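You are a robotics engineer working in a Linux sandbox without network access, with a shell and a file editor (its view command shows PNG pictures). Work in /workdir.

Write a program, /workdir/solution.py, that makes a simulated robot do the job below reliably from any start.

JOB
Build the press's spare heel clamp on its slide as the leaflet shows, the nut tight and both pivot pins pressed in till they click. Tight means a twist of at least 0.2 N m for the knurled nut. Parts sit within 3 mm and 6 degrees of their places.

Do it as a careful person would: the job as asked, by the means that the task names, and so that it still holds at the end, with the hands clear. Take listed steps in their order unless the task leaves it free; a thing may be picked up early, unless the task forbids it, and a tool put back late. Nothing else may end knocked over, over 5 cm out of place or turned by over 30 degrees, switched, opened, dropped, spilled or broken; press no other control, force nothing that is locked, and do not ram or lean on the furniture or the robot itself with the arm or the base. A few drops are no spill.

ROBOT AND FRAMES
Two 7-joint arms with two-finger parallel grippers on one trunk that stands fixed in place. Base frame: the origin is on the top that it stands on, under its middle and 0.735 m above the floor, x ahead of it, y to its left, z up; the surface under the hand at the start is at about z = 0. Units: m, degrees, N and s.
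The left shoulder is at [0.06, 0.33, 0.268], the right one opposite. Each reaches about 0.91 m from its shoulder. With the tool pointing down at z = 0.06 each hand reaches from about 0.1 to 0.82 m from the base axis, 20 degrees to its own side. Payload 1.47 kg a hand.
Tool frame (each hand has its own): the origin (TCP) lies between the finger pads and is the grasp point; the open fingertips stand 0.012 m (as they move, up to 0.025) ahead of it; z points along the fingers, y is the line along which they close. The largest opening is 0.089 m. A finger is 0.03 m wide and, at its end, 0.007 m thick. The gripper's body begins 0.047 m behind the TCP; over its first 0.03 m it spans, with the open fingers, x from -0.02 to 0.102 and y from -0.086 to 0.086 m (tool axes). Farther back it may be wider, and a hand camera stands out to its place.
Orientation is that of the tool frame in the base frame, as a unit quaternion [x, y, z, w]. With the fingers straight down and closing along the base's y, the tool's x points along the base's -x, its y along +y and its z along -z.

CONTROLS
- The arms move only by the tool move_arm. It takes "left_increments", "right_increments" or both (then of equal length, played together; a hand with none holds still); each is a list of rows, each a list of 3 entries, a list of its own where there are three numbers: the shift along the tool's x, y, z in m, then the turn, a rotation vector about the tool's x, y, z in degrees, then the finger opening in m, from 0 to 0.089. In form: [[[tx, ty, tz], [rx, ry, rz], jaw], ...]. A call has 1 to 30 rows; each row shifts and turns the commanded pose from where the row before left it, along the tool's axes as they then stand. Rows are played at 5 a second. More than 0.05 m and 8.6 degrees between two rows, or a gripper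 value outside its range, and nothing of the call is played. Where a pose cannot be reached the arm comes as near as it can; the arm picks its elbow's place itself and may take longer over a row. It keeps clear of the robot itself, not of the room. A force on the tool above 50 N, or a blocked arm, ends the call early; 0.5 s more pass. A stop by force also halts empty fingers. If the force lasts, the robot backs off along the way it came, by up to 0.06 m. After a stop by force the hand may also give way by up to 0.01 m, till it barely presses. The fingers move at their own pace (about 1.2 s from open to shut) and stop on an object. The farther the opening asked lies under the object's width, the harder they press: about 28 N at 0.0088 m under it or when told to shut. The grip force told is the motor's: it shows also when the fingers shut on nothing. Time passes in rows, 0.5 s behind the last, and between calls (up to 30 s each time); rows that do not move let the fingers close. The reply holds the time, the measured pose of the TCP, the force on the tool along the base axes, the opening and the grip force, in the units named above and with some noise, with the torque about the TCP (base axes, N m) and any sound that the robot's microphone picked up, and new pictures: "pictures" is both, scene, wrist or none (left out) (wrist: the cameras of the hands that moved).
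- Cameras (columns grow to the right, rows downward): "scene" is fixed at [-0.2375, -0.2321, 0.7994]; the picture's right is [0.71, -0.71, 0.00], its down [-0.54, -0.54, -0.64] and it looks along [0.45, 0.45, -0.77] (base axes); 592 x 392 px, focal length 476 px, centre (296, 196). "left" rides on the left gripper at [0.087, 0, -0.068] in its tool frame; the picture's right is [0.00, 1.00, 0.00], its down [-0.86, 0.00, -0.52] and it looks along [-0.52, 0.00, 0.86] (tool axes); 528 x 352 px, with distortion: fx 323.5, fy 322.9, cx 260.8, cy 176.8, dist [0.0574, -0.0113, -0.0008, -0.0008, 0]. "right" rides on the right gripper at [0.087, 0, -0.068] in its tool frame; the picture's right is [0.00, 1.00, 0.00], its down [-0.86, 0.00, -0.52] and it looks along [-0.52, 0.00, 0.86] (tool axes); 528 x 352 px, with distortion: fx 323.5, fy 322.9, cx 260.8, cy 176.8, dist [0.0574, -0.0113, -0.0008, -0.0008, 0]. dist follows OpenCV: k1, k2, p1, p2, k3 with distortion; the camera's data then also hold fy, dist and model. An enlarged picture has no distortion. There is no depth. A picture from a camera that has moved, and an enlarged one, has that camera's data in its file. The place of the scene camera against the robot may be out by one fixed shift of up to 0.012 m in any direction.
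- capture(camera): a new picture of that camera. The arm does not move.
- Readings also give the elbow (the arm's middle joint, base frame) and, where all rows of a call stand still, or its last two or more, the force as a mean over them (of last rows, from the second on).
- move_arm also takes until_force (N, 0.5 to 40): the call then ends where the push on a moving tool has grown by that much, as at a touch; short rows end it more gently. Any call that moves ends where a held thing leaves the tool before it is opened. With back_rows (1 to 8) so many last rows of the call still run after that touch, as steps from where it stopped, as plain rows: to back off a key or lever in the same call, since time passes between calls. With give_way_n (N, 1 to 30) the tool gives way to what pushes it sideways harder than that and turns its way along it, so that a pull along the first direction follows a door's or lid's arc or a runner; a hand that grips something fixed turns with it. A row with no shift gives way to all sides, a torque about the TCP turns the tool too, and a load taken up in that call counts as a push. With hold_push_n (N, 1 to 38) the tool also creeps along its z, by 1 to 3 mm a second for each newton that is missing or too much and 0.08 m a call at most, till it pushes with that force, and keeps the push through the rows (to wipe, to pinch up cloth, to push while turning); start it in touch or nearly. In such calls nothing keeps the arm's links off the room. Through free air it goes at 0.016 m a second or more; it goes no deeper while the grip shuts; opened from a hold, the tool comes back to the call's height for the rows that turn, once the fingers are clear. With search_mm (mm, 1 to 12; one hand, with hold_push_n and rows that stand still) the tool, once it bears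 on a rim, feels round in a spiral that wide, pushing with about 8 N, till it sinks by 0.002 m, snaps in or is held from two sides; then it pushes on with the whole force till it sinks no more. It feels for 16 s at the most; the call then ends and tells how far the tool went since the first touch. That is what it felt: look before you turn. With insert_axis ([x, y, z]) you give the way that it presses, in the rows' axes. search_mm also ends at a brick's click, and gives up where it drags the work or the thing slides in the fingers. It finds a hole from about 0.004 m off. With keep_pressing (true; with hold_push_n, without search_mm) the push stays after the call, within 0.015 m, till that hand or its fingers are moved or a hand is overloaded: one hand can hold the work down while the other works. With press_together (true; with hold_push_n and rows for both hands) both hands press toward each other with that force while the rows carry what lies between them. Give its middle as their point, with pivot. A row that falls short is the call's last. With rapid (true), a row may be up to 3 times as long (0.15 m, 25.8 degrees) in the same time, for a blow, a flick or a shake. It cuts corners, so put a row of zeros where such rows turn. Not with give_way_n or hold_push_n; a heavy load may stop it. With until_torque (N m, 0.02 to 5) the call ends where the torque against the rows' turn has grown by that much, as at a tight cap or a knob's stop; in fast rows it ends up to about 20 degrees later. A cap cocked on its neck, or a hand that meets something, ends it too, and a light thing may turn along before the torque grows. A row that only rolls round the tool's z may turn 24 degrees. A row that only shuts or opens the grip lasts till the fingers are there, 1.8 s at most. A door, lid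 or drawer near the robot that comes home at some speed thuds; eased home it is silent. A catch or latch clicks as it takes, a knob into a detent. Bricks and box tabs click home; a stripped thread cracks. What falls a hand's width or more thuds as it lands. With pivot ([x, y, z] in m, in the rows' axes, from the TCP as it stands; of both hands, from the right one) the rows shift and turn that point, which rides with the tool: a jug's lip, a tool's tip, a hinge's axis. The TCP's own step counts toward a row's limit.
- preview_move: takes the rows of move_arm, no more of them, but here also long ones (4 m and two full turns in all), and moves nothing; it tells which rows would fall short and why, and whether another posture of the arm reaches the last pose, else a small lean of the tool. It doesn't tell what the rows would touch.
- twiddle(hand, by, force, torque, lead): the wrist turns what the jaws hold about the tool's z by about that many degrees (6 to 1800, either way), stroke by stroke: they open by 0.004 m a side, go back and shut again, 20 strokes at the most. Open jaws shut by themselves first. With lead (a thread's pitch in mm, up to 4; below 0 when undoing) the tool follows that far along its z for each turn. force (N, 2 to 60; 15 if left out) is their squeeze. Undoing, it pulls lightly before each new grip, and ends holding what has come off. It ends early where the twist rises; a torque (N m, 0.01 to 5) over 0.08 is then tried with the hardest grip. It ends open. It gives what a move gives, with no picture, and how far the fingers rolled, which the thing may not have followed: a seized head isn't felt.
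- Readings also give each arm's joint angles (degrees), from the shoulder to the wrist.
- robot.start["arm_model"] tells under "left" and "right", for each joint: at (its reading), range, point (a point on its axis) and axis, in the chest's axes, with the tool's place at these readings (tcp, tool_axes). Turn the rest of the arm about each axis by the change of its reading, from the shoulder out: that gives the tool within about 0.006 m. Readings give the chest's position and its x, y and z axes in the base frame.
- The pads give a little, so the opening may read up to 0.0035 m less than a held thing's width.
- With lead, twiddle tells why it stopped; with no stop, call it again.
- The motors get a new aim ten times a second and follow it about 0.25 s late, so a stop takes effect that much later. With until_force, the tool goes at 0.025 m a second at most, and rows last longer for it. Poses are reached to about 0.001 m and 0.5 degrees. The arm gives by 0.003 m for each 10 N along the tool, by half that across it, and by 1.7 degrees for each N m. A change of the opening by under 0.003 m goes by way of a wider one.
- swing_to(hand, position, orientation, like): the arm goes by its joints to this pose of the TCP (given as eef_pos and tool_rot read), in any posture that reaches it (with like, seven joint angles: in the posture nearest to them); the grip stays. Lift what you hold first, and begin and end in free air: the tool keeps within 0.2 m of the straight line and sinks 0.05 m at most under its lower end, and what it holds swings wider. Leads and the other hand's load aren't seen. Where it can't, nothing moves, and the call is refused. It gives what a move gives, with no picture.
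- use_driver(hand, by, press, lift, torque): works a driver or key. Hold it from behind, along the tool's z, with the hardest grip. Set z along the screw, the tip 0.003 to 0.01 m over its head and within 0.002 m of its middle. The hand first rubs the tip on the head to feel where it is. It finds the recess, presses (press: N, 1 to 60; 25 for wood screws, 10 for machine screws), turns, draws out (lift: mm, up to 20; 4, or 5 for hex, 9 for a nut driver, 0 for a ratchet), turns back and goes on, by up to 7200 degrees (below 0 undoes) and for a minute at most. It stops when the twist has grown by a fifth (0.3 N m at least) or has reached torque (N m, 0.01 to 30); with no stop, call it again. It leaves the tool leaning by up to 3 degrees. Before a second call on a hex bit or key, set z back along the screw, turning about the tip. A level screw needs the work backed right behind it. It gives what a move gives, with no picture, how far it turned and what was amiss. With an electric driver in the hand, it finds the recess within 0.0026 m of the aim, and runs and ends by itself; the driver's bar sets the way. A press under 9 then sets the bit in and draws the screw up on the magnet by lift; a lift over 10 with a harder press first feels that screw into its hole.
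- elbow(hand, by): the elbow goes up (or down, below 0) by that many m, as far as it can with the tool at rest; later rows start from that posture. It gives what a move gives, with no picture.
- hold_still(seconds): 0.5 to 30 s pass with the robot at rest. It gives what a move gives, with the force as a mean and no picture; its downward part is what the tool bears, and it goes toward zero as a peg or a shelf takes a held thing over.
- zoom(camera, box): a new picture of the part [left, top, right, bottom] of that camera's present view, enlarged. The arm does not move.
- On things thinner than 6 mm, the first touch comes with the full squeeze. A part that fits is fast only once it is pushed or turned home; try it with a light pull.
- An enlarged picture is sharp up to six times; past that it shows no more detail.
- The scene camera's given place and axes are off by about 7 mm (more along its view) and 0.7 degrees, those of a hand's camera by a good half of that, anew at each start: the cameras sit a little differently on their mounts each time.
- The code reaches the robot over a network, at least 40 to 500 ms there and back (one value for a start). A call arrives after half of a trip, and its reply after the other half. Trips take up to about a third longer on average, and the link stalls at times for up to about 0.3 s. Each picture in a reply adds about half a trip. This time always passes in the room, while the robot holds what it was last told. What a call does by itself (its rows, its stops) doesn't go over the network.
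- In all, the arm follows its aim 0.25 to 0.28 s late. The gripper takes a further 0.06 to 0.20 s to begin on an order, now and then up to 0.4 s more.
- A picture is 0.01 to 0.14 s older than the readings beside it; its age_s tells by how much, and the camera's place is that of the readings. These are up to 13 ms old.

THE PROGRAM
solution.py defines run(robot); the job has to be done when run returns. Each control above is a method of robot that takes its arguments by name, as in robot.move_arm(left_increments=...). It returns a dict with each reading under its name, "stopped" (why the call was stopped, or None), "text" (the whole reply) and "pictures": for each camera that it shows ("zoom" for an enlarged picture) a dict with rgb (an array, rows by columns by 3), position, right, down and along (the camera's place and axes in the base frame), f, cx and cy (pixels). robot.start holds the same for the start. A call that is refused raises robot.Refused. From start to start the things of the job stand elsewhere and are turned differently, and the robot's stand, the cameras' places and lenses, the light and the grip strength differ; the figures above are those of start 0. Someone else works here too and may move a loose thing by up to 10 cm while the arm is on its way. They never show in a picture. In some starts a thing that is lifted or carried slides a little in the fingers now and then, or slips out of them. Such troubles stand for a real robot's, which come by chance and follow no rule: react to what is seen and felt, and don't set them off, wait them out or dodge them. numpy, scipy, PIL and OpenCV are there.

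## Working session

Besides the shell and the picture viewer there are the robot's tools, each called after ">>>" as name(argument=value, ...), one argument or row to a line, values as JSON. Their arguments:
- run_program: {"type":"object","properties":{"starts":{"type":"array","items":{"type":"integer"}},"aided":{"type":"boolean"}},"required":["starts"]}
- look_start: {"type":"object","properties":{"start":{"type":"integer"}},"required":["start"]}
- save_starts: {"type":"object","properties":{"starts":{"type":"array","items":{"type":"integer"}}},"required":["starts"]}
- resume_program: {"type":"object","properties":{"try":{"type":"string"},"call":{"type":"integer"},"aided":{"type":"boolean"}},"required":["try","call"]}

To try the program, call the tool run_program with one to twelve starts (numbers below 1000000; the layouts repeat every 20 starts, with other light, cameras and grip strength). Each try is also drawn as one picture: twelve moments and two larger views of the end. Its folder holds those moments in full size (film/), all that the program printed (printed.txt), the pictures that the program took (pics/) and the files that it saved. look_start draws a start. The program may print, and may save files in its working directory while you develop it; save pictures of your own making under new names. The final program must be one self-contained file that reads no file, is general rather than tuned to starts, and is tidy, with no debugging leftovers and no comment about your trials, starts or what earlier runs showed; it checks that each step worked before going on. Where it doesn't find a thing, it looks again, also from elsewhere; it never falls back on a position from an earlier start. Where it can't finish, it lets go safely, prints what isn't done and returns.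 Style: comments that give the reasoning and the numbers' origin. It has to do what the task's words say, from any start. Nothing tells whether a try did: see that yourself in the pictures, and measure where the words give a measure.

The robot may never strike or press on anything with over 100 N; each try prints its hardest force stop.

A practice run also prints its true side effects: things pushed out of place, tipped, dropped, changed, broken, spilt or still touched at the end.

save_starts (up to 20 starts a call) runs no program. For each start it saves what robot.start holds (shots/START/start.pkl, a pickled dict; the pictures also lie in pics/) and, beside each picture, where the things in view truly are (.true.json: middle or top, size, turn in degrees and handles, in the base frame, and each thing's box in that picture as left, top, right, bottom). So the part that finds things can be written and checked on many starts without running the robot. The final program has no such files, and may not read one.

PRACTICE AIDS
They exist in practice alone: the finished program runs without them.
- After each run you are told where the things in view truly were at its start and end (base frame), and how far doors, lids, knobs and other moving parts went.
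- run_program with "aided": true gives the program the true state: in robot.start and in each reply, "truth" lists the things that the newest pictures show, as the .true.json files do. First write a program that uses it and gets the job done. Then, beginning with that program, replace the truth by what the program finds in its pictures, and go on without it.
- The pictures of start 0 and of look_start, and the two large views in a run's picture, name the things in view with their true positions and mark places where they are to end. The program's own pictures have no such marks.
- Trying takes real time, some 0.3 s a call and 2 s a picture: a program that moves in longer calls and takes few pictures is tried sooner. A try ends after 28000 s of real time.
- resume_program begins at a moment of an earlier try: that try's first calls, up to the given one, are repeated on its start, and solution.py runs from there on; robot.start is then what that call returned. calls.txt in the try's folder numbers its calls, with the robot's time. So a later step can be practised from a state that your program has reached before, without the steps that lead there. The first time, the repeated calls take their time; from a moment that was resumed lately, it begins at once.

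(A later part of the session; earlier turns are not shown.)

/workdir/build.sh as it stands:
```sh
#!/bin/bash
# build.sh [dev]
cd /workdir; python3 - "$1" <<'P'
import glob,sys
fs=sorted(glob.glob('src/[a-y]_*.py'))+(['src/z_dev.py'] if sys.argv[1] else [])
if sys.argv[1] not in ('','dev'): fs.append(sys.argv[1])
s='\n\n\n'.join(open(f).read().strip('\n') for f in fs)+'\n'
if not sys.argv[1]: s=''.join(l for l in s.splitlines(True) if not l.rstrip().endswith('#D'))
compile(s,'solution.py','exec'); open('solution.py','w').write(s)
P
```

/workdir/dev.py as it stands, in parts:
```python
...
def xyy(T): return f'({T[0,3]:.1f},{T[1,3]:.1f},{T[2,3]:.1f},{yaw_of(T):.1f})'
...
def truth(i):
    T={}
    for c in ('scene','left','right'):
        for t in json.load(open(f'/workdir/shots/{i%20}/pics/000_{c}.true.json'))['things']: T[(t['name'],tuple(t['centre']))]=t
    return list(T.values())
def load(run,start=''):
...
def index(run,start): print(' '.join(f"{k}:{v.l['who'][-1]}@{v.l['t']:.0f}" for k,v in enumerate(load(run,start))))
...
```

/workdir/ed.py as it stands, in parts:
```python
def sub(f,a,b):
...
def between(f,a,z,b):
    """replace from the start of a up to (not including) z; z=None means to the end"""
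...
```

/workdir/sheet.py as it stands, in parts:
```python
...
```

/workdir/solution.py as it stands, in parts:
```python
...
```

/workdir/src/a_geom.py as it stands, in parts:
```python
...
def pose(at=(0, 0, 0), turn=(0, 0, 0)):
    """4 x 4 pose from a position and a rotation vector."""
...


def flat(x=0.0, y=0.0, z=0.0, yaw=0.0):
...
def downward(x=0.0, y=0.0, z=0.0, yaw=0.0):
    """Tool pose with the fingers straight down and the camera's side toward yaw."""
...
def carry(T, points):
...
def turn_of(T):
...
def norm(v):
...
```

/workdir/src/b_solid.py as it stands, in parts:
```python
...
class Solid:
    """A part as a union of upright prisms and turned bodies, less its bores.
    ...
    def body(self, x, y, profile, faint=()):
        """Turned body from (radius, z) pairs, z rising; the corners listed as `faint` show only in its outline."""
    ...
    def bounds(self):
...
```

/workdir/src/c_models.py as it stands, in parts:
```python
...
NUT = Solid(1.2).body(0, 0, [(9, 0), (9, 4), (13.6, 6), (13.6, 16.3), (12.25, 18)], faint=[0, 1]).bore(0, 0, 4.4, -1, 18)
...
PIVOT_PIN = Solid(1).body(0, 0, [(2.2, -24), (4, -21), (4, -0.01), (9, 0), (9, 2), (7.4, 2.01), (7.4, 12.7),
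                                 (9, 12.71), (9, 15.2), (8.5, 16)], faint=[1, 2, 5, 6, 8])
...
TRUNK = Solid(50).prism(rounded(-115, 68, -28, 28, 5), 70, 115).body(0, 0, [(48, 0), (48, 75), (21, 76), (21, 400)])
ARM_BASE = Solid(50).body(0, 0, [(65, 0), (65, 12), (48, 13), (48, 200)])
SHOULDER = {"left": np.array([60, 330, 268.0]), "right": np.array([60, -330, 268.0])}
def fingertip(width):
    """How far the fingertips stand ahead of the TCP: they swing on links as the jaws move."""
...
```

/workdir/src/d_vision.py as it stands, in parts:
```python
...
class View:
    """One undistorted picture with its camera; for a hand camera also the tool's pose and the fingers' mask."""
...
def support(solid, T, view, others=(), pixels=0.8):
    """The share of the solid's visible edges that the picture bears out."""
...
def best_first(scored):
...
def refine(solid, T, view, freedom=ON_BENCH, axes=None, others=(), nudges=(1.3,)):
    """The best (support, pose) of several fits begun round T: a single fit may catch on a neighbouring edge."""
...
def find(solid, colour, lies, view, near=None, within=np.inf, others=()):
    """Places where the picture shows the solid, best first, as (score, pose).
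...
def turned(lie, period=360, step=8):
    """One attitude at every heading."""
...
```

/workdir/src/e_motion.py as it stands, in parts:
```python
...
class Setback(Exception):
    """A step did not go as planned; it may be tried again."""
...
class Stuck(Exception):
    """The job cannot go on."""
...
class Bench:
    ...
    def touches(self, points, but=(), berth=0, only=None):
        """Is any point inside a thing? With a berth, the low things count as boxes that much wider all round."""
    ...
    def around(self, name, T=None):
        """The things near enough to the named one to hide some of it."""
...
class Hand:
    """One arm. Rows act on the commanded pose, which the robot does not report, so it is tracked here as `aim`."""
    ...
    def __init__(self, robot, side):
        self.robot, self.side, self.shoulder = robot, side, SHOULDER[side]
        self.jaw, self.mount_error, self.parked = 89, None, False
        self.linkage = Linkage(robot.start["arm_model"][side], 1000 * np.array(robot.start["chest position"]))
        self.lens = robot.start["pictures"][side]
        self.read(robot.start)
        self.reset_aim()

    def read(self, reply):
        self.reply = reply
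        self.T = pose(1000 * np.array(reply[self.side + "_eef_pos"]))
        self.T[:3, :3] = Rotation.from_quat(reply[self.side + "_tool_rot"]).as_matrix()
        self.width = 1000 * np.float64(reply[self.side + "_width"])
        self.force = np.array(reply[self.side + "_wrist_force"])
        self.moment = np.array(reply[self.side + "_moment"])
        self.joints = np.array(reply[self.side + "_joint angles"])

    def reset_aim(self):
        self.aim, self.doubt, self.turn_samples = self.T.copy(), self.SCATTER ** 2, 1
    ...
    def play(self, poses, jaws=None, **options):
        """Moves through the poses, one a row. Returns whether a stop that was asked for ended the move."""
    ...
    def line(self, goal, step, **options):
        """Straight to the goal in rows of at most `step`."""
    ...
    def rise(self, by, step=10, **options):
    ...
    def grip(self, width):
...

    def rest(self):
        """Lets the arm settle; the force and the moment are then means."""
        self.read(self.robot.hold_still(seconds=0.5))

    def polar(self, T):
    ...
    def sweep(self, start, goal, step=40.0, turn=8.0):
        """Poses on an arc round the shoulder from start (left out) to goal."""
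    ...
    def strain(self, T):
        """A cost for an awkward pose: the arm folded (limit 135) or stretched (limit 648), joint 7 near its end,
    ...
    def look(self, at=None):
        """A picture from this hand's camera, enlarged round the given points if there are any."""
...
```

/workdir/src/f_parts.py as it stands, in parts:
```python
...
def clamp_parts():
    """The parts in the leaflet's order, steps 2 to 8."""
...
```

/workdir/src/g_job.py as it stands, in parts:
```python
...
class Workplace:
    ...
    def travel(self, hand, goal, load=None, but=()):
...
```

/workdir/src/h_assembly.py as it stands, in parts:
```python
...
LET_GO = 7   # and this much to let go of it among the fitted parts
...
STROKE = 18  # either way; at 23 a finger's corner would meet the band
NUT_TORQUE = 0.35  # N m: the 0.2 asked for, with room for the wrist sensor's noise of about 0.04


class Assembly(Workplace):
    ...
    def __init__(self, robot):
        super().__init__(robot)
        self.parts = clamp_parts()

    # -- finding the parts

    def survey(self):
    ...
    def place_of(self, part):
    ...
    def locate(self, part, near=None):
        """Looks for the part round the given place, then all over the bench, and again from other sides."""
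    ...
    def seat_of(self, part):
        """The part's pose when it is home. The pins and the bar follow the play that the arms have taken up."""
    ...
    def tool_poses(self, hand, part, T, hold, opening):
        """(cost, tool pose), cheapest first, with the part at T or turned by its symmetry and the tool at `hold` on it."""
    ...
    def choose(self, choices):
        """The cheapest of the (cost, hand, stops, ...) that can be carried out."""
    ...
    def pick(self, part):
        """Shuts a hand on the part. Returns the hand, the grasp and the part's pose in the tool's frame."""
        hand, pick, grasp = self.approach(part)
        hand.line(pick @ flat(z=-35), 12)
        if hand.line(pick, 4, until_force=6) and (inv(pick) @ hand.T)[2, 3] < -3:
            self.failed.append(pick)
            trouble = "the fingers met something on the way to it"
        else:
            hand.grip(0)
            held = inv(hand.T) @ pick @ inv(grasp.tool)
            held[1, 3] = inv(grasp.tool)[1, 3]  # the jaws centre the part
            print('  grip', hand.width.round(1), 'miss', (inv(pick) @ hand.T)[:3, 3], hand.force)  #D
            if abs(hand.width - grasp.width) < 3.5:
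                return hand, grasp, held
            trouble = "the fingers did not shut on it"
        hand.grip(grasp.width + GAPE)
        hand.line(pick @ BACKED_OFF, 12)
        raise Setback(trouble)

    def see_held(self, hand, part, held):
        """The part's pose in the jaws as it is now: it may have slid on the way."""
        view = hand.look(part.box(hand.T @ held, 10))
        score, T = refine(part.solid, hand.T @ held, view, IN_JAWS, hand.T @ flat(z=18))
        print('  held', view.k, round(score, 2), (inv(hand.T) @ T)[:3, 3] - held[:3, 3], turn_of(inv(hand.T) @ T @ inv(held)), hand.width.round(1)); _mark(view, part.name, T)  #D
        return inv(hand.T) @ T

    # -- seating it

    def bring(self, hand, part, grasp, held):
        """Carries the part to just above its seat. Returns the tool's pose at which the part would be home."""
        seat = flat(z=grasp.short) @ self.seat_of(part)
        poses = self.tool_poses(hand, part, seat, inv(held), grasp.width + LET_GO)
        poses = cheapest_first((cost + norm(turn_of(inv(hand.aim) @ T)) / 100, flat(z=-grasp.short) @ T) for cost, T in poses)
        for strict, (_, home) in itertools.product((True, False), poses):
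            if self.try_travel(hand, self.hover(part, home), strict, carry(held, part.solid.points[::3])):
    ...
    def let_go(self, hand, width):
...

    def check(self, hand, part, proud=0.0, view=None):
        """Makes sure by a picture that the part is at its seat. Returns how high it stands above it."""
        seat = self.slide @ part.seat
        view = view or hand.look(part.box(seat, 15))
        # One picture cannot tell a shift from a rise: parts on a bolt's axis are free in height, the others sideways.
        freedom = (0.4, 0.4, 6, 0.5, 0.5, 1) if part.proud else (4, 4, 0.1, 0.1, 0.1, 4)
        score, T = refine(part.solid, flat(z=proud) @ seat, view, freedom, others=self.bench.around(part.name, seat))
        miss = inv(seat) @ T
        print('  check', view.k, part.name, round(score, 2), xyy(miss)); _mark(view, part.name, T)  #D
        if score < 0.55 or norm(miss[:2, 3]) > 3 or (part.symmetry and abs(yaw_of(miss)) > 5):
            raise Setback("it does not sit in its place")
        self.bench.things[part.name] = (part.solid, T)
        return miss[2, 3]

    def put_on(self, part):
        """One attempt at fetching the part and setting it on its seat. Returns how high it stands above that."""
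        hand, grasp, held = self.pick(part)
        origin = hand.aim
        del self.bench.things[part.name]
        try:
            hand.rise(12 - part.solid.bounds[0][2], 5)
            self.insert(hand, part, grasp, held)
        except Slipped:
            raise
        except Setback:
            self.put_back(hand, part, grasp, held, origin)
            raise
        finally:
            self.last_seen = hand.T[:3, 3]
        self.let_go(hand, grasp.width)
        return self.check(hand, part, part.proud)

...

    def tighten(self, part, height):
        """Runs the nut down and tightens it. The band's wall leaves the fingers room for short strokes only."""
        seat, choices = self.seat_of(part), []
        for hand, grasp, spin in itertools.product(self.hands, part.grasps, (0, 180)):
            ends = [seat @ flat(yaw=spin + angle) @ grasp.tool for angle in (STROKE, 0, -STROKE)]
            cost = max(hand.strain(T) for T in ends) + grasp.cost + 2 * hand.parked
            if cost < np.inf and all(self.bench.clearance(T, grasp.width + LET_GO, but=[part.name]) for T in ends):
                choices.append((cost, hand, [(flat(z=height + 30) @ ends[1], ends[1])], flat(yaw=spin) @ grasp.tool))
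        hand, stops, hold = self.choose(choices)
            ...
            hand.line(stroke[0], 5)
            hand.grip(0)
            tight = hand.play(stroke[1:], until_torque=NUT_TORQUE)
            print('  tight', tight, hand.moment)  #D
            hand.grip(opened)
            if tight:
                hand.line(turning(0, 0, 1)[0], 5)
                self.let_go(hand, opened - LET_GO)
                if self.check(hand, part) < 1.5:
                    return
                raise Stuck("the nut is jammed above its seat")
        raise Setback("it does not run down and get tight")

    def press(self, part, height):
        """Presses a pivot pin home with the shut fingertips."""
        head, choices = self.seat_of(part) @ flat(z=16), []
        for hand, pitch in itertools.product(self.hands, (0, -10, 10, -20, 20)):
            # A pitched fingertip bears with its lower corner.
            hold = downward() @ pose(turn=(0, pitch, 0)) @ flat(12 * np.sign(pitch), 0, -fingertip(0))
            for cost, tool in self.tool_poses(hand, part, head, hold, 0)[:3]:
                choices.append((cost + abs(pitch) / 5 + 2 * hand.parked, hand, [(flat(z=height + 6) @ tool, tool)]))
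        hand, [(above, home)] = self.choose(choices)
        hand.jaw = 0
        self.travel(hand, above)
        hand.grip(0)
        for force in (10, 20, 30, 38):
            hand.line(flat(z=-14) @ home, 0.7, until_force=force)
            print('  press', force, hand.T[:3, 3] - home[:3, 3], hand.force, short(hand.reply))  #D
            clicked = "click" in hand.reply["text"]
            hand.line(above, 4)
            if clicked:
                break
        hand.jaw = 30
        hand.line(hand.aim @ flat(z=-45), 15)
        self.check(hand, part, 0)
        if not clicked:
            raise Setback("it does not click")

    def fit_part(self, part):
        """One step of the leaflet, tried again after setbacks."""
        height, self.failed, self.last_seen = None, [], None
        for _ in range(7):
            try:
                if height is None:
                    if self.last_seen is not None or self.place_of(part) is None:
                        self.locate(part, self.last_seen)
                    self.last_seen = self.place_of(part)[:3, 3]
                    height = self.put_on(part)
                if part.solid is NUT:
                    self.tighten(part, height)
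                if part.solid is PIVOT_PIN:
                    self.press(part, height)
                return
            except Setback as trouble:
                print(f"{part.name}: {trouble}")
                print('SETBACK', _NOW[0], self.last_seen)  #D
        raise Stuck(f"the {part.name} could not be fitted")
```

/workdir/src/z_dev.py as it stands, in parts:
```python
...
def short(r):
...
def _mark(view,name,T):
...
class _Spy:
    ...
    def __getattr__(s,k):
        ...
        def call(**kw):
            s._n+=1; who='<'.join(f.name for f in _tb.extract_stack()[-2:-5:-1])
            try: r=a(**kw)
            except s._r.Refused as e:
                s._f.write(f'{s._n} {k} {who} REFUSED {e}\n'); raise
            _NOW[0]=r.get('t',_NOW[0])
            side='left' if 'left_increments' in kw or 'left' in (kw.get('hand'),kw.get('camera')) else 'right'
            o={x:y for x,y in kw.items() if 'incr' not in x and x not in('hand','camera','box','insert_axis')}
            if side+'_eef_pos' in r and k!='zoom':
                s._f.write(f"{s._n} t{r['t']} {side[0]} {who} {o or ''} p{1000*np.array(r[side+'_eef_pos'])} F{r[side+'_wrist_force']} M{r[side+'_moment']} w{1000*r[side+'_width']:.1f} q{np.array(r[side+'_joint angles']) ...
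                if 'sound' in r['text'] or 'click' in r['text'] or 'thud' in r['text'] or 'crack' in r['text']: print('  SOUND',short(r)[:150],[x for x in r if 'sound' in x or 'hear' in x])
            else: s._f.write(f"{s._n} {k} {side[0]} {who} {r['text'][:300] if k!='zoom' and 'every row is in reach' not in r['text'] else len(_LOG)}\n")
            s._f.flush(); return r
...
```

View /workdir/pics/a.png

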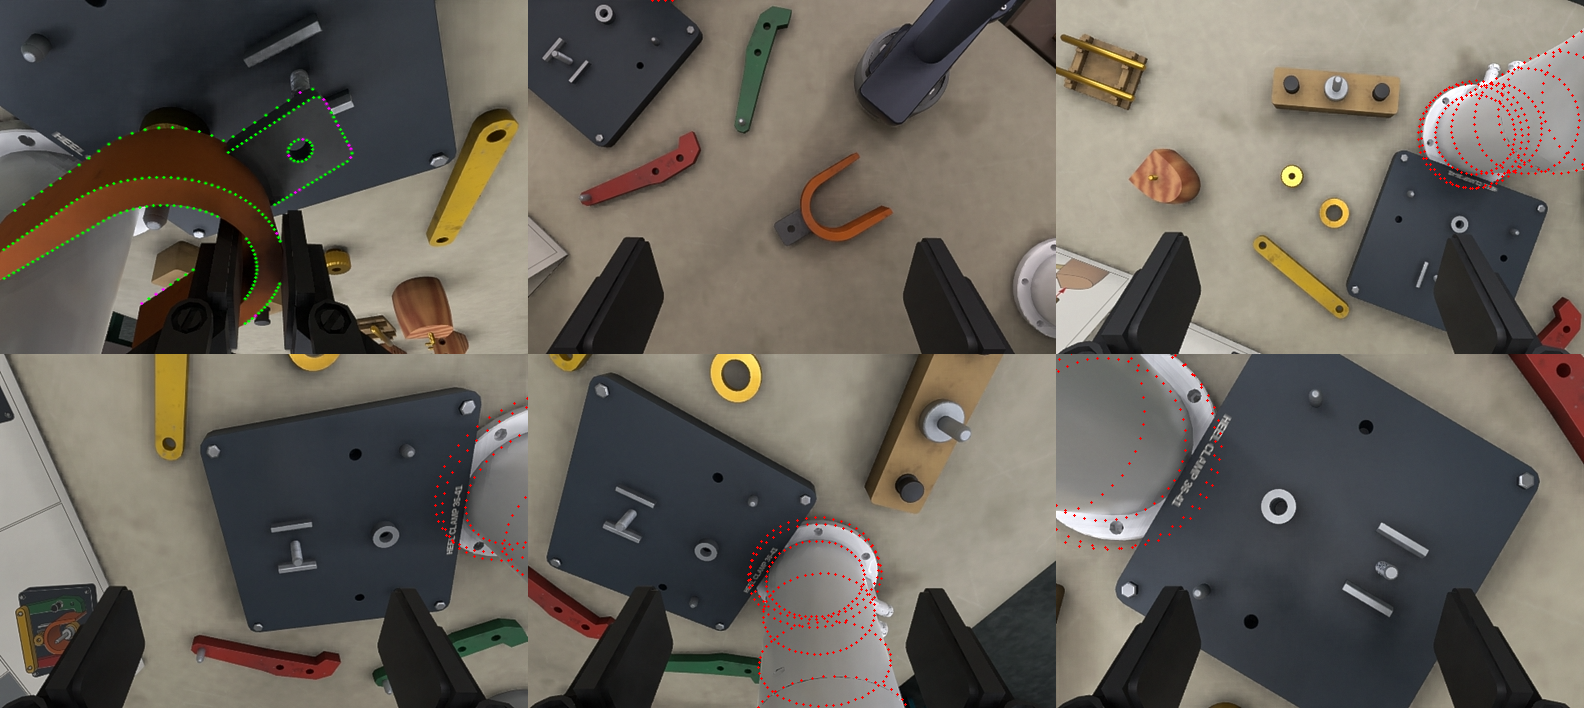

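View /workdir/runs/018_start13/film/06_146s.png

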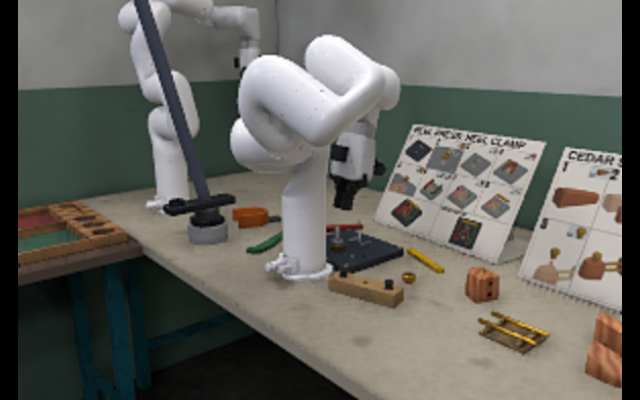

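```bash
cd /workdir && cat > exp.py <<'E'
import pickle
np.set_printoptions(suppress=True,linewidth=200,precision=2)
def run(robot):
    s=pickle.load(open('/workdir/shots/13/start.pkl','rb'))
    class R:
        start=dict(s,**{k:v for k,v in robot.start.items() if k not in('pictures','arm_model')})
        def __getattr__(self,k): return getattr(robot,k)
    h=Hand(R(),'right'); h.jaw=0
    T=pickle.load(open('/workdir/runs/018_start13/log.pkl','rb'))[15]['tool']
    h.rise(140,20)
    h.play(h.sweep(h.aim,flat(25,0,95)@T,22))
    for dz in (90,70,50,35,20,5):
        h.line(flat(25,0,dz)@T,10)
        st=h.line(flat(-12,0,dz)@T,1.5,until_force=2)
        print(dz,st,h.T[:3,3]-T[:3,3],h.force,h.moment,h.width.round(1),h.joints.round())
        h.line(flat(25,0,dz)@T,10)
    cv2.imwrite('v.png',h.look().rgb[...,::-1])
E
./build.sh exp.py
```

```text
(no output)
```

>>> resume_program(
  try="018_start13",
  call=86,
)

```text
start 13: the program ran to its end; ended at 212 s after 21 calls; force stops 0; side effects: wc band is still touched; picture: runs/022_start13/film.png
truly, at the start (base frame, m): height ring middle [0.21, -0.459, 0.006], turned 176.0 degrees; last pin middle [0.072, -0.509, 0.038], turned -164.0 degrees; heel band middle [0.179, 0.036, 0.018], turned -109.0 degrees; clamp arm middle [0.292, -0.165, 0.014], turned -115.0 degrees; clamp arm middle [0.099, -0.138, 0.014], turned -66.0 degrees; tie bar middle [0.3, -0.469, 0.005], turned -109.0 degrees; knurled nut middle [0.186, -0.523, 0.009], turned -156.0 degrees; pivot pin middle [0.058, -0.459, 0.024], turned -164.0 degrees; pivot pin middle [0.086, -0.559, 0.024], turned -164.0 degrees; brass tube middle [0.124, -0.79, 0.018], turned 180.0 degrees; brass tube middle [0.164,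 -0.79, 0.018], turned 180.0 degrees; tube rest middle [0.145, -0.79, 0.009], turned -90.0 degrees; heel clamp leaflet middle [0.511, -0.387, 0.133], turned -94.0 degrees; cedar heel block middle [0.242, -0.656, 0.025], turned 4.0 degrees; pin block middle [0.072, -0.509, 0.014], turned -74.0 degrees; cedar side wing middle [0.144, -0.971, 0.024], turned -43.0 degrees
truly, at the end (base frame, m): height ring middle [0.17, -0.315, 0.024], turned -137.0 degrees; last pin middle [0.17, -0.315, 0.04], turned -75.0 degrees; heel band middle [0.221, -0.315, 0.08], turned -86.0 degrees; clamp arm middle [0.292, -0.165, 0.014], turned -115.0 degrees; clamp arm middle [0.099, -0.138, 0.014], turned -66.0 degrees; tie bar middle [0.3, -0.469, 0.005], turned -109.0 degrees; knurled nut middle [0.186, -0.523, 0.009], turned -156.0 degrees; pivot pin middle [0.058, -0.459, 0.024], turned -164.0 degrees; pivot pin middle [0.086, -0.559, 0.024], turned -164.0 degrees; pin block middle [0.072, -0.509, 0.014], turned -74.0 degrees; heel clamp leaflet middle [0.511, -0.387, 0.133], turned -94.0 degrees; cedar heel block middle [0.242, -0.656, 0.025], turned 4.0 degrees
90 True [-6.8  0.8 90.9] [ 0.9  0.2 -1.2] [-0.01 -0.03  0.02] 14.9 [ 65. -69. -32. 161. -32. 105.  -6.]
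70 True [-7.2  0.3 70.6] [ 0.6  0.8 -1.8] [-0.03 -0.09 -0.01] 14.9 [ 64. -69. -34. 164. -34. 102.  -5.]
50 True [-7.5 -0.5 51.2] [ 0.6 -0.5 -1.6] [-0.06 -0.1   0.07] 14.9 [ 63. -69. -36. 167. -36.  99.  -5.]
35 True [-6.8  0.7 36.2] [ 0.9  0.3 -1.1] [-0.05 -0.02  0.  ] 14.9 [ 62. -67. -38. 169. -38.  96.  -5.]
20 True [ 2.9  0.  21.4] [ 1.   0.3 -2.1] [-0.01 -0.1   0.02] 14.8 [ 62. -64. -42. 169. -42.  92.  -6.]
5 True [3.4 0.4 5.8] [ 0.3  0.6 -1.8] [ 0.   -0.11  0.03] 14.8 [ 61. -62. -44. 171. -44.  88.  -5.]
```

```bash
cd /workdir && cat > exp.py <<'E'
import pickle
np.set_printoptions(suppress=True,linewidth=200,precision=2)
def run(robot):
    s=pickle.load(open('/workdir/shots/13/start.pkl','rb'))
    class R:
        start=dict(s,**{k:v for k,v in robot.start.items() if k not in('pictures','arm_model')})
        def __getattr__(self,k): return getattr(robot,k)
    h=Hand(R(),'right'); h.jaw=0
    l=pickle.load(open('/workdir/runs/018_start13/log.pkl','rb'))[15]; hold=inv(l['items'][0][1])@l['tool']
    h.rise(60,20)
    def at(az,r,z): return flat(60,330,z,az)@flat(113+r,37.5)@hold
    for az,zs in ((-45,(100,85,70,40,15,4)),(-15,(100,40))):
        h.play(h.sweep(h.aim,at(az,100,100),22))
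        for z in zs:
            h.line(at(az,100,z),10)
            st=h.line(at(az,45,z),1.5,until_force=2)
            t=[t for t in robot.capture(camera='right')['truth'] if 'band' in t['name']][0]
            B=flat(*1000*np.array(t['centre']),t['yaw']+90)
            print(az,z,st,(norm(carry(h.T@inv(hold),(-113,-37.5,0))[:2]-(60,330))).round(1),norm(carry(B,(-65,-37.5,0))[:2]-(60,330)).round(1),t['foot_top_z'],t['tilt'])
            h.line(at(az,100,z),10)
E
./build.sh exp.py
```

```text
(no output)
```

>>> resume_program(
  try="018_start13",
  call=86,
  aided=true,
)

```text
start 13: the program crashed; ended at 213 s after 27 calls; force stops 0; side effects: wc band is still touched; picture: runs/023_start13/film.png
truly, at the start (base frame, m): height ring middle [0.21, -0.459, 0.006], turned 176.0 degrees; last pin middle [0.072, -0.509, 0.038], turned -164.0 degrees; heel band middle [0.179, 0.036, 0.018], turned -109.0 degrees; clamp arm middle [0.292, -0.165, 0.014], turned -115.0 degrees; clamp arm middle [0.099, -0.138, 0.014], turned -66.0 degrees; tie bar middle [0.3, -0.469, 0.005], turned -109.0 degrees; knurled nut middle [0.186, -0.523, 0.009], turned -156.0 degrees; pivot pin middle [0.058, -0.459, 0.024], turned -164.0 degrees; pivot pin middle [0.086, -0.559, 0.024], turned -164.0 degrees; brass tube middle [0.124, -0.79, 0.018], turned 180.0 degrees; brass tube middle [0.164, -0.79, 0.018], turned 180.0 degrees; tube rest middle [0.145, -0.79, 0.009], turned -90.0 degrees; heel clamp leaflet middle [0.511, -0.387, 0.133], turned -94.0 degrees; cedar heel block middle [0.242, -0.656, 0.025], turned 4.0 degrees; pin block middle [0.072, -0.509, 0.014], turned -74.0 degrees; cedar side wing middle [0.144, -0.971, 0.024], turned -43.0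 degrees
truly, at the end (base frame, m): height ring middle [0.17, -0.315, 0.024], turned -137.0 degrees; last pin middle [0.17, -0.315, 0.04], turned -75.0 degrees; heel band middle [0.221, 0.306, 0.098], turned -108.0 degrees; clamp arm middle [0.292, -0.165, 0.014], turned -115.0 degrees; clamp arm middle [0.099, -0.138, 0.014], turned -66.0 degrees; tie bar middle [0.3, -0.469, 0.005], turned -109.0 degrees; knurled nut middle [0.186, -0.523, 0.009], turned -156.0 degrees; pivot pin middle [0.058, -0.459, 0.024], turned -164.0 degrees; pivot pin middle [0.086, -0.559, 0.024], turned -164.0 degrees
-45 100 True 61.1 62.6 [0.101, 0.139] 0
-45 85 True 73.1 74.5 [0.085, 0.122] 0
-45 70 True 73.2 74.5 [0.071, 0.107] 0
-45 40 True 72.9 73.8 [0.04, 0.078] 1
-45 15 True 73.3 74.5 [0.015, 0.052] 0
-45 4 True 72.7 73.8 [0.003, 0.04] 1
Traceback (most recent call last):
  File "solution.py", line 1498, in run
    h.play(h.sweep(h.aim,at(az,100,100),22))
    ~~~~~~^^^^^^^^^^^^^^^^^^^^^^^^^^^^^^^^^^
  File "solution.py", line 712, in play
    raise Setback(f"the {self.side} hand did not get to its goal {stopped}")
<run_path>.Setback: the right hand did not get to its goal
```

```bash
cd /workdir && python3 - <<'E'
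s=open('exp.py').read()
s=s.replace("flat(60,330,z,az)","flat(60,-330,z,az)").replace("(60,330)","(60,-330)").replace("((-45,(100,85,70,40,15,4)),(-15,(100,40)))","((60,(110,80,45)),(45,(110,80,45)),(30,(110,80)),(15,(110,80)),(0,(110,94,88,80)),(-15,(110,80)),(-30,(110,80)))").replace("at(az,100,100),22","at(az,100,110),22").replace("t['tilt'])","t['tilt'],t['size'],t['yaw']+90-az)")
open('exp.py','w').write(s)
E
./build.sh exp.py
```

```text
(no output)
```

>>> resume_program(
  try="018_start13",
  call=86,
  aided=true,
)

```text
start 13: the program ran to its end; ended at 320 s after 80 calls; force stops 0; side effects: wc band is still touched; picture: runs/024_start13/film.png
truly, at the start (base frame, m): height ring middle [0.21, -0.459, 0.006], turned 176.0 degrees; last pin middle [0.072, -0.509, 0.038], turned -164.0 degrees; heel band middle [0.179, 0.036, 0.018], turned -109.0 degrees; clamp arm middle [0.292, -0.165, 0.014], turned -115.0 degrees; clamp arm middle [0.099, -0.138, 0.014], turned -66.0 degrees; tie bar middle [0.3, -0.469, 0.005], turned -109.0 degrees; knurled nut middle [0.186, -0.523, 0.009], turned -156.0 degrees; pivot pin middle [0.058, -0.459, 0.024], turned -164.0 degrees; pivot pin middle [0.086, -0.559, 0.024], turned -164.0 degrees; brass tube middle [0.124, -0.79, 0.018], turned 180.0 degrees; brass tube middle [0.164, -0.79, 0.018], turned 180.0 degrees; tube rest middle [0.145, -0.79, 0.009], turned -90.0 degrees; heel clamp leaflet middle [0.511, -0.387, 0.133], turned -94.0 degrees; cedar heel block middle [0.242, -0.656, 0.025], turned 4.0 degrees; pin block middle [0.072, -0.509, 0.014], turned -74.0 degrees; cedar side wing middle [0.144, -0.971, 0.024], turned -43.0 degrees
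truly, at the end (base frame, m): height ring middle [0.17, -0.315, 0.024], turned -137.0 degrees; last pin middle [0.17, -0.315, 0.04], turned -75.0 degrees; heel band middle [0.219, -0.38, 0.098], turned -116.0 degrees; clamp arm middle [0.292, -0.165, 0.014], turned -115.0 degrees; clamp arm middle [0.099, -0.138, 0.014], turned -66.0 degrees; tie bar middle [0.3, -0.469, 0.005], turned -109.0 degrees; knurled nut middle [0.186, -0.523, 0.009], turned -156.0 degrees; pivot pin middle [0.058, -0.459, 0.024], turned -164.0 degrees; pivot pin middle [0.086, -0.559, 0.024], turned -164.0 degrees; pin block middle [0.072, -0.509, 0.014], turned -74.0 degrees; heel clamp leaflet middle [0.511, -0.387, 0.133], turned -94.0 degrees; cedar heel block middle [0.242, -0.656, 0.025], turned 4.0 degrees; brass tube middle [0.164, -0.79, 0.018], turned 180.0 degrees; tube rest middle [0.145, -0.79, 0.009], turned -90.0 degrees; brass tube middle [0.124, -0.79, 0.018], turned 180.0 degrees
60 110 True 59.3 60.7 [0.111, 0.148] 0 [0.082, 0.13, 0.036] 4.0
60 80 True 69.4 70.7 [0.08, 0.117] 0 [0.082, 0.13, 0.036] 4.0
60 45 True 69.5 71.5 [0.046, 0.083] 0 [0.082, 0.13, 0.036] 4.0
45 110 True 62.0 63.8 [0.112, 0.148] 0 [0.082, 0.13, 0.036] 4.0
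45 80 True 74.1 75.1 [0.08, 0.117] 0 [0.082, 0.13, 0.036] 4.0
45 45 True 74.2 76.0 [0.045, 0.082] 0 [0.082, 0.13, 0.036] 5.0
30 110 True 64.9 66.5 [0.11, 0.147] 1 [0.082, 0.13, 0.036] 4.0
30 80 True 77.2 78.1 [0.079, 0.117] 1 [0.082, 0.13, 0.036] 4.0
15 110 True 67.1 67.9 [0.11, 0.148] 1 [0.082, 0.13, 0.036] 4.0
15 80 True 79.3 80.1 [0.079, 0.117] 0 [0.082, 0.13, 0.036] 4.0
0 110 True 68.3 70.0 [0.11, 0.148] 1 [0.082, 0.13, 0.036] 4.0
0 94 True 68.4 70.0 [0.094, 0.131] 0 [0.082, 0.13, 0.036] 4.0
0 88 True 68.4 69.9 [0.088, 0.125] 1 [0.082, 0.13, 0.036] 4.0
0 80 True 79.9 81.0 [0.079, 0.118] 1 [0.082, 0.13, 0.036] 4.0
-15 110 True 68.8 69.7 [0.11, 0.147] 1 [0.082, 0.13, 0.036] 4.0
-15 80 True 78.8 79.9 [0.08, 0.119] 1 [0.082, 0.13, 0.036] 4.0
-30 110 True 68.6 69.3 [0.109, 0.148] 1 [0.082, 0.13, 0.036] 4.0
-30 80 True 76.9 78.2 [0.08, 0.118] 1 [0.082, 0.13, 0.036] 4.0
```

>>> look_start(
  start=13,
)

```text
t: 0.0
left_eef_pos: [0.4574, -0.0695, 0.2322]
left_tool_rot: [0.0, 1.0, 0.0, 0.0]
left_wrist_force: [-0.8, 0.7, 0.3]
left_moment: [0.0, -0.01, -0.04]
left_width: 0.0888
left_finger_force: 0.1
left_joint angles: [33.3, 18.4, 14.0, 93.2, -4.7, 68.9, -131.8]
left_elbow: [0.1713, 0.2429, 0.5315]
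right_eef_pos: [0.068, -0.7304, 0.3281]
right_tool_rot: [0.0, 1.0, 0.0, 0.0]
right_wrist_force: [-0.8, -0.1, 0.1]
right_moment: [0.0, -0.01, -0.01]
right_width: 0.0886
right_finger_force: 0.1
right_joint angles: [-79.3, -15.4, -8.2, 116.3, -2.2, 79.0, 93.2]
right_elbow: [0.0478, -0.3019, 0.5621]
chest position: [-0.0002, 0.0001, 0.268]
chest axes: [[1.0, -0.0004, 0.0], [0.0004, 1.0, 0.0], [0.0, 0.0, 1.0]]
pictures: runs/025_start13/pics/000_scene.png, runs/025_start13/pics/000_right.png, runs/025_start13/pics/000_left.png
```

View /workdir/runs/025_start13/pics/000_scene.png

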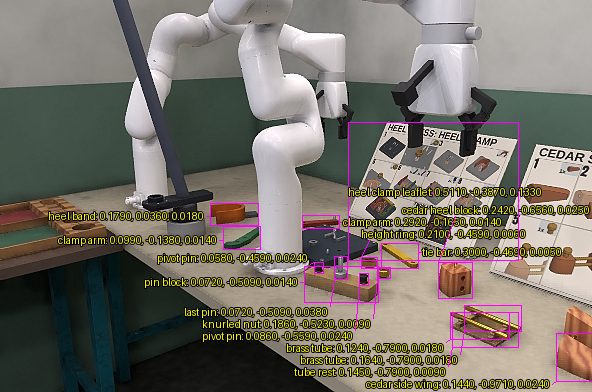

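```bash
cd /workdir
python3 - <<'E'
from dev import *
for i in range(20):
    s=pickle.load(open(f'shots/{i}/start.pkl','rb'))
    f=find(SLIDE,'slate',turned(flat()),View(s['pictures']['scene']))
    T={t['name']:t['centre'] for t in truth(i)}
    print(i,[(round(a,2),xyy(b)) for a,b in f[:1]],T.get('heel clamp leaflet'),T.get('pin block'))
E
ls runs/025_start13/pics; python3 -c "
import json;print(str(json.load(open('/workdir/shots/13/pics/000_scene.true.json')))[:600])"
```

```text
0 [(np.float64(0.91), '(216.9,89.6,3.0,-0.2)')] [0.537, 0.016, 0.133] None
1 [(np.float64(0.85), '(219.5,149.0,0.4,0.7)')] [0.502, 0.032, 0.133] None
2 [(np.float64(0.87), '(237.9,144.4,5.4,0.4)')] [0.545, 0.192, 0.133] [0.138, -0.091, 0.014]
3 [(np.float64(0.83), '(222.0,132.5,0.6,0.5)')] [0.514, 0.16, 0.133] [0.128, 0.004, 0.014]
4 [(np.float64(0.55), '(305.7,-120.0,1.4,-135.2)')] [0.582, 0.012, 0.133] [0.28, -0.356, 0.014]
5 [(np.float64(0.83), '(221.6,131.9,3.3,0.6)')] [0.559, 0.065, 0.133] None
6 [(np.float64(0.77), '(210.5,-367.9,-0.7,-0.1)')] [0.539, -0.356, 0.133] [0.09, -0.537, 0.014]
7 [(np.float64(0.78), '(373.5,261.4,-5.3,135.2)')] [0.215, 0.59, 0.133] [0.59, 0.325, 0.014]
8 [(np.float64(0.43), '(237.1,-299.0,-1.4,-2.3)')] [0.529, -0.313, 0.133] [0.134, -0.566, 0.014]
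9 [(np.float64(0.87), '(232.1,83.0,8.9,-0.2)')] [0.56, -0.006, 0.133] [0.108, -0.104, 0.014]
10 [(np.float64(0.62), '(278.8,130.1,-1.6,-179.9)')] [0.563, 0.094, 0.133] [0.128, -0.008, 0.014]
11 [(np.float64(0.77), '(229.3,-372.4,-0.9,-0.0)')] [0.552, -0.257, 0.133] [0.125, -0.495, 0.014]
12 [(np.float64(0.86), '(220.1,128.1,-5.4,0.0)')] [0.52, 0.193, 0.133] [0.108, -0.001, 0.014]
13 [(np.float64(0.47), '(225.3,-266.4,2.9,-88.9)')] [0.511, -0.387, 0.133] [0.072, -0.509, 0.014]
14 [(np.float64(0.43), '(241.4,-246.5,-0.9,-0.6)')] [0.491, -0.353, 0.133] [0.14, -0.467, 0.014]
15 [(np.float64(0.75), '(279.5,-243.6,5.9,45.0)')] [0.517, 0.022, 0.133] [0.389, -0.443, 0.014]
16 [(np.float64(0.87), '(222.9,141.8,1.2,-0.3)')] [0.571, 0.099, 0.133] None
17 [(np.float64(0.57), '(259.1,-302.1,2.0,-3.7)')] [0.477, -0.469, 0.133] [0.155, -0.596, 0.014]
18 [(np.float64(0.84), '(229.7,144.0,11.8,-0.3)')] [0.536, 0.213, 0.133] [0.113, 0.049, 0.014]
19 [(np.float64(0.89), '(262.6,-194.7,-3.0,44.7)')] [0.57, -0.01, 0.133] [0.406, -0.378, 0.014]
000_left.json
000_left.png
000_right.json
000_right.png
000_scene.json
000_scene.png
{'time_s': 0.0, 'things': [{'name': 'height ring', 'centre': [0.21, -0.459, 0.006], 'size': [0.036, 0.036, 0.012], 'yaw': 176.0, 'tilt': 0, 'foot_top_z': [0.0, 0.012], 'box': [361, 257, 377, 268]}, {'name': 'last pin', 'centre': [0.072, -0.509, 0.038], 'size': [0.028, 0.028, 0.068], 'yaw': -164.0, 'tilt': 0, 'foot_top_z': [0.004, 0.072], 'box': [334, 256, 347, 279]}, {'name': 'heel band', 'centre': [0.179, 0.036, 0.018], 'size': [0.082, 0.13, 0.036], 'yaw': -109.0, 'tilt': 0, 'foot_top_z': [0.0, 0.036], 'box': [210, 203, 258, 225]}, {'name': 'clamp arm', 'centre': [0.292, -0.165, 0.014], 'size
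```

```bash
cd /workdir && cat ed.py && nproc && python3 - <<'E'
from ed import *
sub('src/c_models.py','ARM_BASE = Solid(50).body(0, 0, [(65, 0), (65, 12), (48, 13), (48, 200)])',
'''# An arm's base is solid to the touch for some way ahead of what can be seen of it; this includes a margin of 5.
ARM_BASE = Solid(50).body(0, 0, [(65, 0), (65, 12), (48, 13), (48, 200)]).body(18.5, 0, [(67, 0), (67, 88), (55, 89), (55, 200)])''')
f='src/e_motion.py'
sub(f,'''        self.jaw, self.mount_error, self.parked = 89, None, False
''','''        self.jaw, self.mount_error, self.parked, self.clicks = 89, None, False, 0
''')
sub(f,'''        self.joints = np.array(reply[self.side + "_joint angles"])
''','''        self.joints = np.array(reply[self.side + "_joint angles"])
        self.clicks += "snap" in reply["text"] or "click" in reply["text"]
''')
sub(f,'''    def rest(self):
        """Lets the arm settle; the force and the moment are then means."""
        self.read(self.robot.hold_still(seconds=0.5))
''','''    def holds_twist(self, by, torque):
        """Turns what lies between the jaws with the hardest grip. Did the twist rise to that torque (N m)?"""
        self.read(self.robot.twiddle(hand=self.side, by=by, force=40, torque=torque, lead=1.25))
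        self.reset_aim()
        self.jaw = self.width
        return "torque asked" in (self.reply["stopped"] or "")
''')
f='src/h_assembly.py'
sub(f,'''NUT_TORQUE = 0.35  # N m: the 0.2 asked for, with room for the wrist sensor's noise of about 0.04
''','''TIGHT = 0.23  # N m: the 0.2 asked for, and twice the noise of the wrist's sensor
''')
between(f,'    def tighten(self','    def press(self','''    def tighten(self, part):
        """Runs the nut down and tightens it. The band's wall leaves the fingers room for short strokes only.

        The pads are long enough to stay at one height while the nut sinks between them."""
        seat, grasp, choices = self.seat_of(part), part.grasps[0], []
        opened = grasp.width + LET_GO
        for hand, spin in itertools.product(self.hands, (0, 180)):
            ends = [seat @ flat(yaw=spin + angle) @ grasp.tool for angle in (STROKE, 0, -STROKE)]
            cost = max(hand.strain(T) for T in ends) + 2 * hand.parked
            if cost < np.inf:
                choices.append((cost, hand, [(flat(z=40) @ ends[1], ends[1])]))
        hand, [(above, middle)] = self.choose(choices)
        hand.jaw = opened
        self.travel(hand, above)
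        if hand.line(middle, 3, until_force=6):
            hand.line(above, 8)
            raise Setback("the fingers met something on the way to it")
        quick, slow = ([middle @ flat(yaw=angle) for angle in np.linspace(-STROKE, STROKE, rows)] for rows in (3, 16))
        tight = False
        # A stroke takes it down by a tenth of the 1.25 pitch, so 64 of them make up its 8 of travel.
        for strokes in [64] + [8] * 12:
            hand.line(quick[0], 5)
            for _ in range(strokes // 4):  # with a light grip, about 10 N, which slips harmlessly once the nut is down
                hand.play((quick + quick[::-1]) * 4, ([23] * 3 + [opened] * 3) * 4)
            # The hardest grip slips on the knurl at 0.3 to 0.4 N m; the stop only guards the thread.
            hand.grip(0)
            hand.play(slow[1:], until_torque=0.4)
            hand.grip(opened)
            hand.line(quick[0], 5)
            tight = hand.holds_twist(2 * STROKE, TIGHT)
            print('  tight', tight, _NOW[0], hand.reply['stopped'], hand.reply['fingers rolled'], hand.T[:3, 3] - middle[:3, 3])  #D
            hand.jaw = opened
            if tight:
                break
        hand.line(middle, 5)
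        self.let_go(hand, grasp.width)
        if not tight or self.check(hand, part) > part.proud / 2 + 1:
            raise Setback("it does not run down and get tight")

''')
between(f,'    def press(self','    def fit_part(self','''    def press(self, part):
        """Presses a pivot pin with the shut fingertips, no harder than it takes to click."""
        head, choices = self.seat_of(part) @ flat(z=part.solid.bounds[1][2]), []
        for hand, pitch in itertools.product(self.hands, (0, -10, 10, -20, 20)):
            # A pitched fingertip bears with its lower corner.
            hold = downward() @ pose(turn=(0, pitch, 0)) @ flat(12 * np.sign(pitch), 0, -fingertip(0))
            for cost, tool in self.tool_poses(hand, part, head, hold, 0)[:3]:
                choices.append((cost + abs(pitch) / 5 + 2 * hand.parked, hand, [(flat(z=part.proud + 15) @ tool, tool)]))
        hand, [(above, home)] = self.choose(choices)
        hand.jaw, clicks = 0, hand.clicks
        self.travel(hand, above)
        hand.grip(0)
        for force in (12, 19, 26):  # a stop overshoots by some 20 N, so this stays under the robot's own limit of 50
            hand.line(flat(z=part.proud + 4) @ home, 2, until_force=force)
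            hand.line(flat(z=-12) @ home, 0.7, until_force=force)
            print('  press', force, hand.T[:3, 3] - home[:3, 3], hand.force, short(hand.reply)[:40])  #D
            hand.line(above, 4)
            if hand.clicks > clicks:
                break
        hand.jaw = 30
        hand.line(hand.aim @ flat(z=-40), 15)
        self.check(hand, part)
        if hand.clicks == clicks:
            raise Setback("it does not click")

''')
s=open(f).read(); s=s[:s.index('    def fit_part(self')]+'''    def fit_part(self, part):
        """One step of the leaflet, tried again after setbacks."""
        if self.bench.touches(carry(self.seat_of(part), part.solid.points), only=["left base", "right base"]):
            raise Stuck(f"the robot's own base stands where the {part.name} has to go")
        put_on, self.failed, self.last_seen = False, [], None
        clicks = sum(hand.clicks for hand in self.hands)
        for _ in range(7):
            try:
                if not put_on:
                    if self.last_seen is not None or self.place_of(part) is None:
                        self.locate(part, self.last_seen)
                    self.last_seen = self.place_of(part)[:3, 3]
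                    self.put_on(part)
                    put_on = True
                if part.solid is NUT:
                    self.tighten(part)
                if part.solid is PIVOT_PIN and sum(hand.clicks for hand in self.hands) == clicks:
                    self.press(part)
                return
            except Setback as trouble:
                print(f"{part.name}: {trouble}")
                print('SETBACK', _NOW[0], self.last_seen)  #D
        raise Stuck(f"the {part.name} could not be fitted")
'''
open(f,'w').write(s)
between(f,'    def check(self','        miss = inv(seat) @ T','''    def check(self, hand, part):
        """Makes sure by a picture that the part is at its seat. Returns how high it stands above it."""
        seat = self.slide @ part.seat
        view = hand.look(part.box(seat, 15))
        # One picture cannot tell a shift from a rise: parts on a bolt's axis are free in height, the others sideways.
        freedom = (0.4, 0.4, 6, 0.5, 0.5, 1) if part.proud else (4, 4, 0.1, 0.1, 0.1, 4)
        score, T = best_first(refine(part.solid, flat(z=height) @ seat, view, freedom, others=self.bench.around(part.name, seat))
                              for height in {0, part.proud})[0]
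''')
sub(f,'''on its seat. Returns how high it stands above that."""''','''on its seat."""''')
sub(f,'        return self.check(hand, part, part.proud)','        self.check(hand, part)')
sub(f,'''        self.parts = clamp_parts()
''','''        self.parts = clamp_parts()
        self.failed = []       # tool poses at which the fingers did not get to the part in hand
        self.last_seen = None  # where to begin the search for it
''')
between(f,'        score, T = refine(part.solid, hand.T @ held, view, IN_JAWS','    # -- seating it','''        pads = hand.T @ flat(z=18)
        score, T = refine(part.solid, hand.T @ held, view, IN_JAWS, pads)
        if score < 0.75:
            print('  held first', round(score, 2))  #D
            slid = [pads @ pose((x, 0, z), (0, turn, 0)) @ inv(pads) @ hand.T @ held
                    for x, z, turn in itertools.product((0, -7, 7, -14, 14), (0, 7), (0, -12, 12, -24, 24))]
            fits = [fit(part.solid, start, [view], (5, 4, 3, 2, 1), IN_JAWS, pads) for start in slid]
            rough = max(fits, key=lambda T: support(part.solid, T, view))
            score, T = best_first([(score, T), refine(part.solid, rough, view, IN_JAWS, pads)])[0]
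        print('  held', view.k, round(score, 2), (inv(hand.T) @ T)[:3, 3] - held[:3, 3], turn_of(inv(hand.T) @ T @ inv(held)), hand.width.round(1)); _mark(view, part.name, T)  #D
        if score < 0.5:
            raise Setback("it does not lie in the fingers as it should")
        return inv(hand.T) @ T

''')
sub(f,"print('  grip', hand.width.round(1),","print('  grip', _NOW[0], hand.width.round(1), hand.reply[hand.side + '_finger_force'],")
sub('src/z_dev.py',"""if 'sound' in r['text'] or 'click' in r['text'] or 'thud' in r['text'] or 'crack' in r['text']: print('  SOUND',short(r)[:150],[x for x in r if 'sound' in x or 'hear' in x])""","""if 'heard' in r['text'] or 'left the tool' in r['text']: print('  SOUND',s._n,r['t'],who,short(r)[:150])""")
E
./build.sh dev; grep -n "hand.rest\|\.rest(" src/*.py
```

```text
def sub(f,a,b):
    p='/workdir/src/'+f; s=open(p).read(); assert s.count(a)==1,(f,s.count(a),a[:60]); open(p,'w').write(s.replace(a,b))
def between(f,a,z,b):
    """replace from the start of a up to (not including) z; z=None means to the end"""
    p='/workdir/src/'+f; s=open(p).read(); assert s.count(a)==1,(f,s.count(a),a[:60]); i=s.index(a); j=len(s) if z is None else s.index(z,i+1); open(p,'w').write(s[:i]+b+s[j:])
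2Traceback (most recent call last):
  File "<stdin>", line 2, in <module>
  File "/workdir/ed.py", line 2, in sub
    p='/workdir/src/'+f; s=open(p).read(); assert s.count(a)==1,(f,s.count(a),a[:60]); open(p,'w').write(s.replace(a,b))
                           ~~~~^^^
FileNotFoundError: [Errno 2] No such file or directory: '/workdir/src/src/c_models.py'
```

```bash
ls -t /tmp/bash_jobs.$UID/ | head -3; ls /tmp/bash_jobs.$UID/$(ls -t /tmp/bash_jobs.$UID/ | sed -n 2p)
```

```text
3eb6b3281186
3eb6b3281186
```

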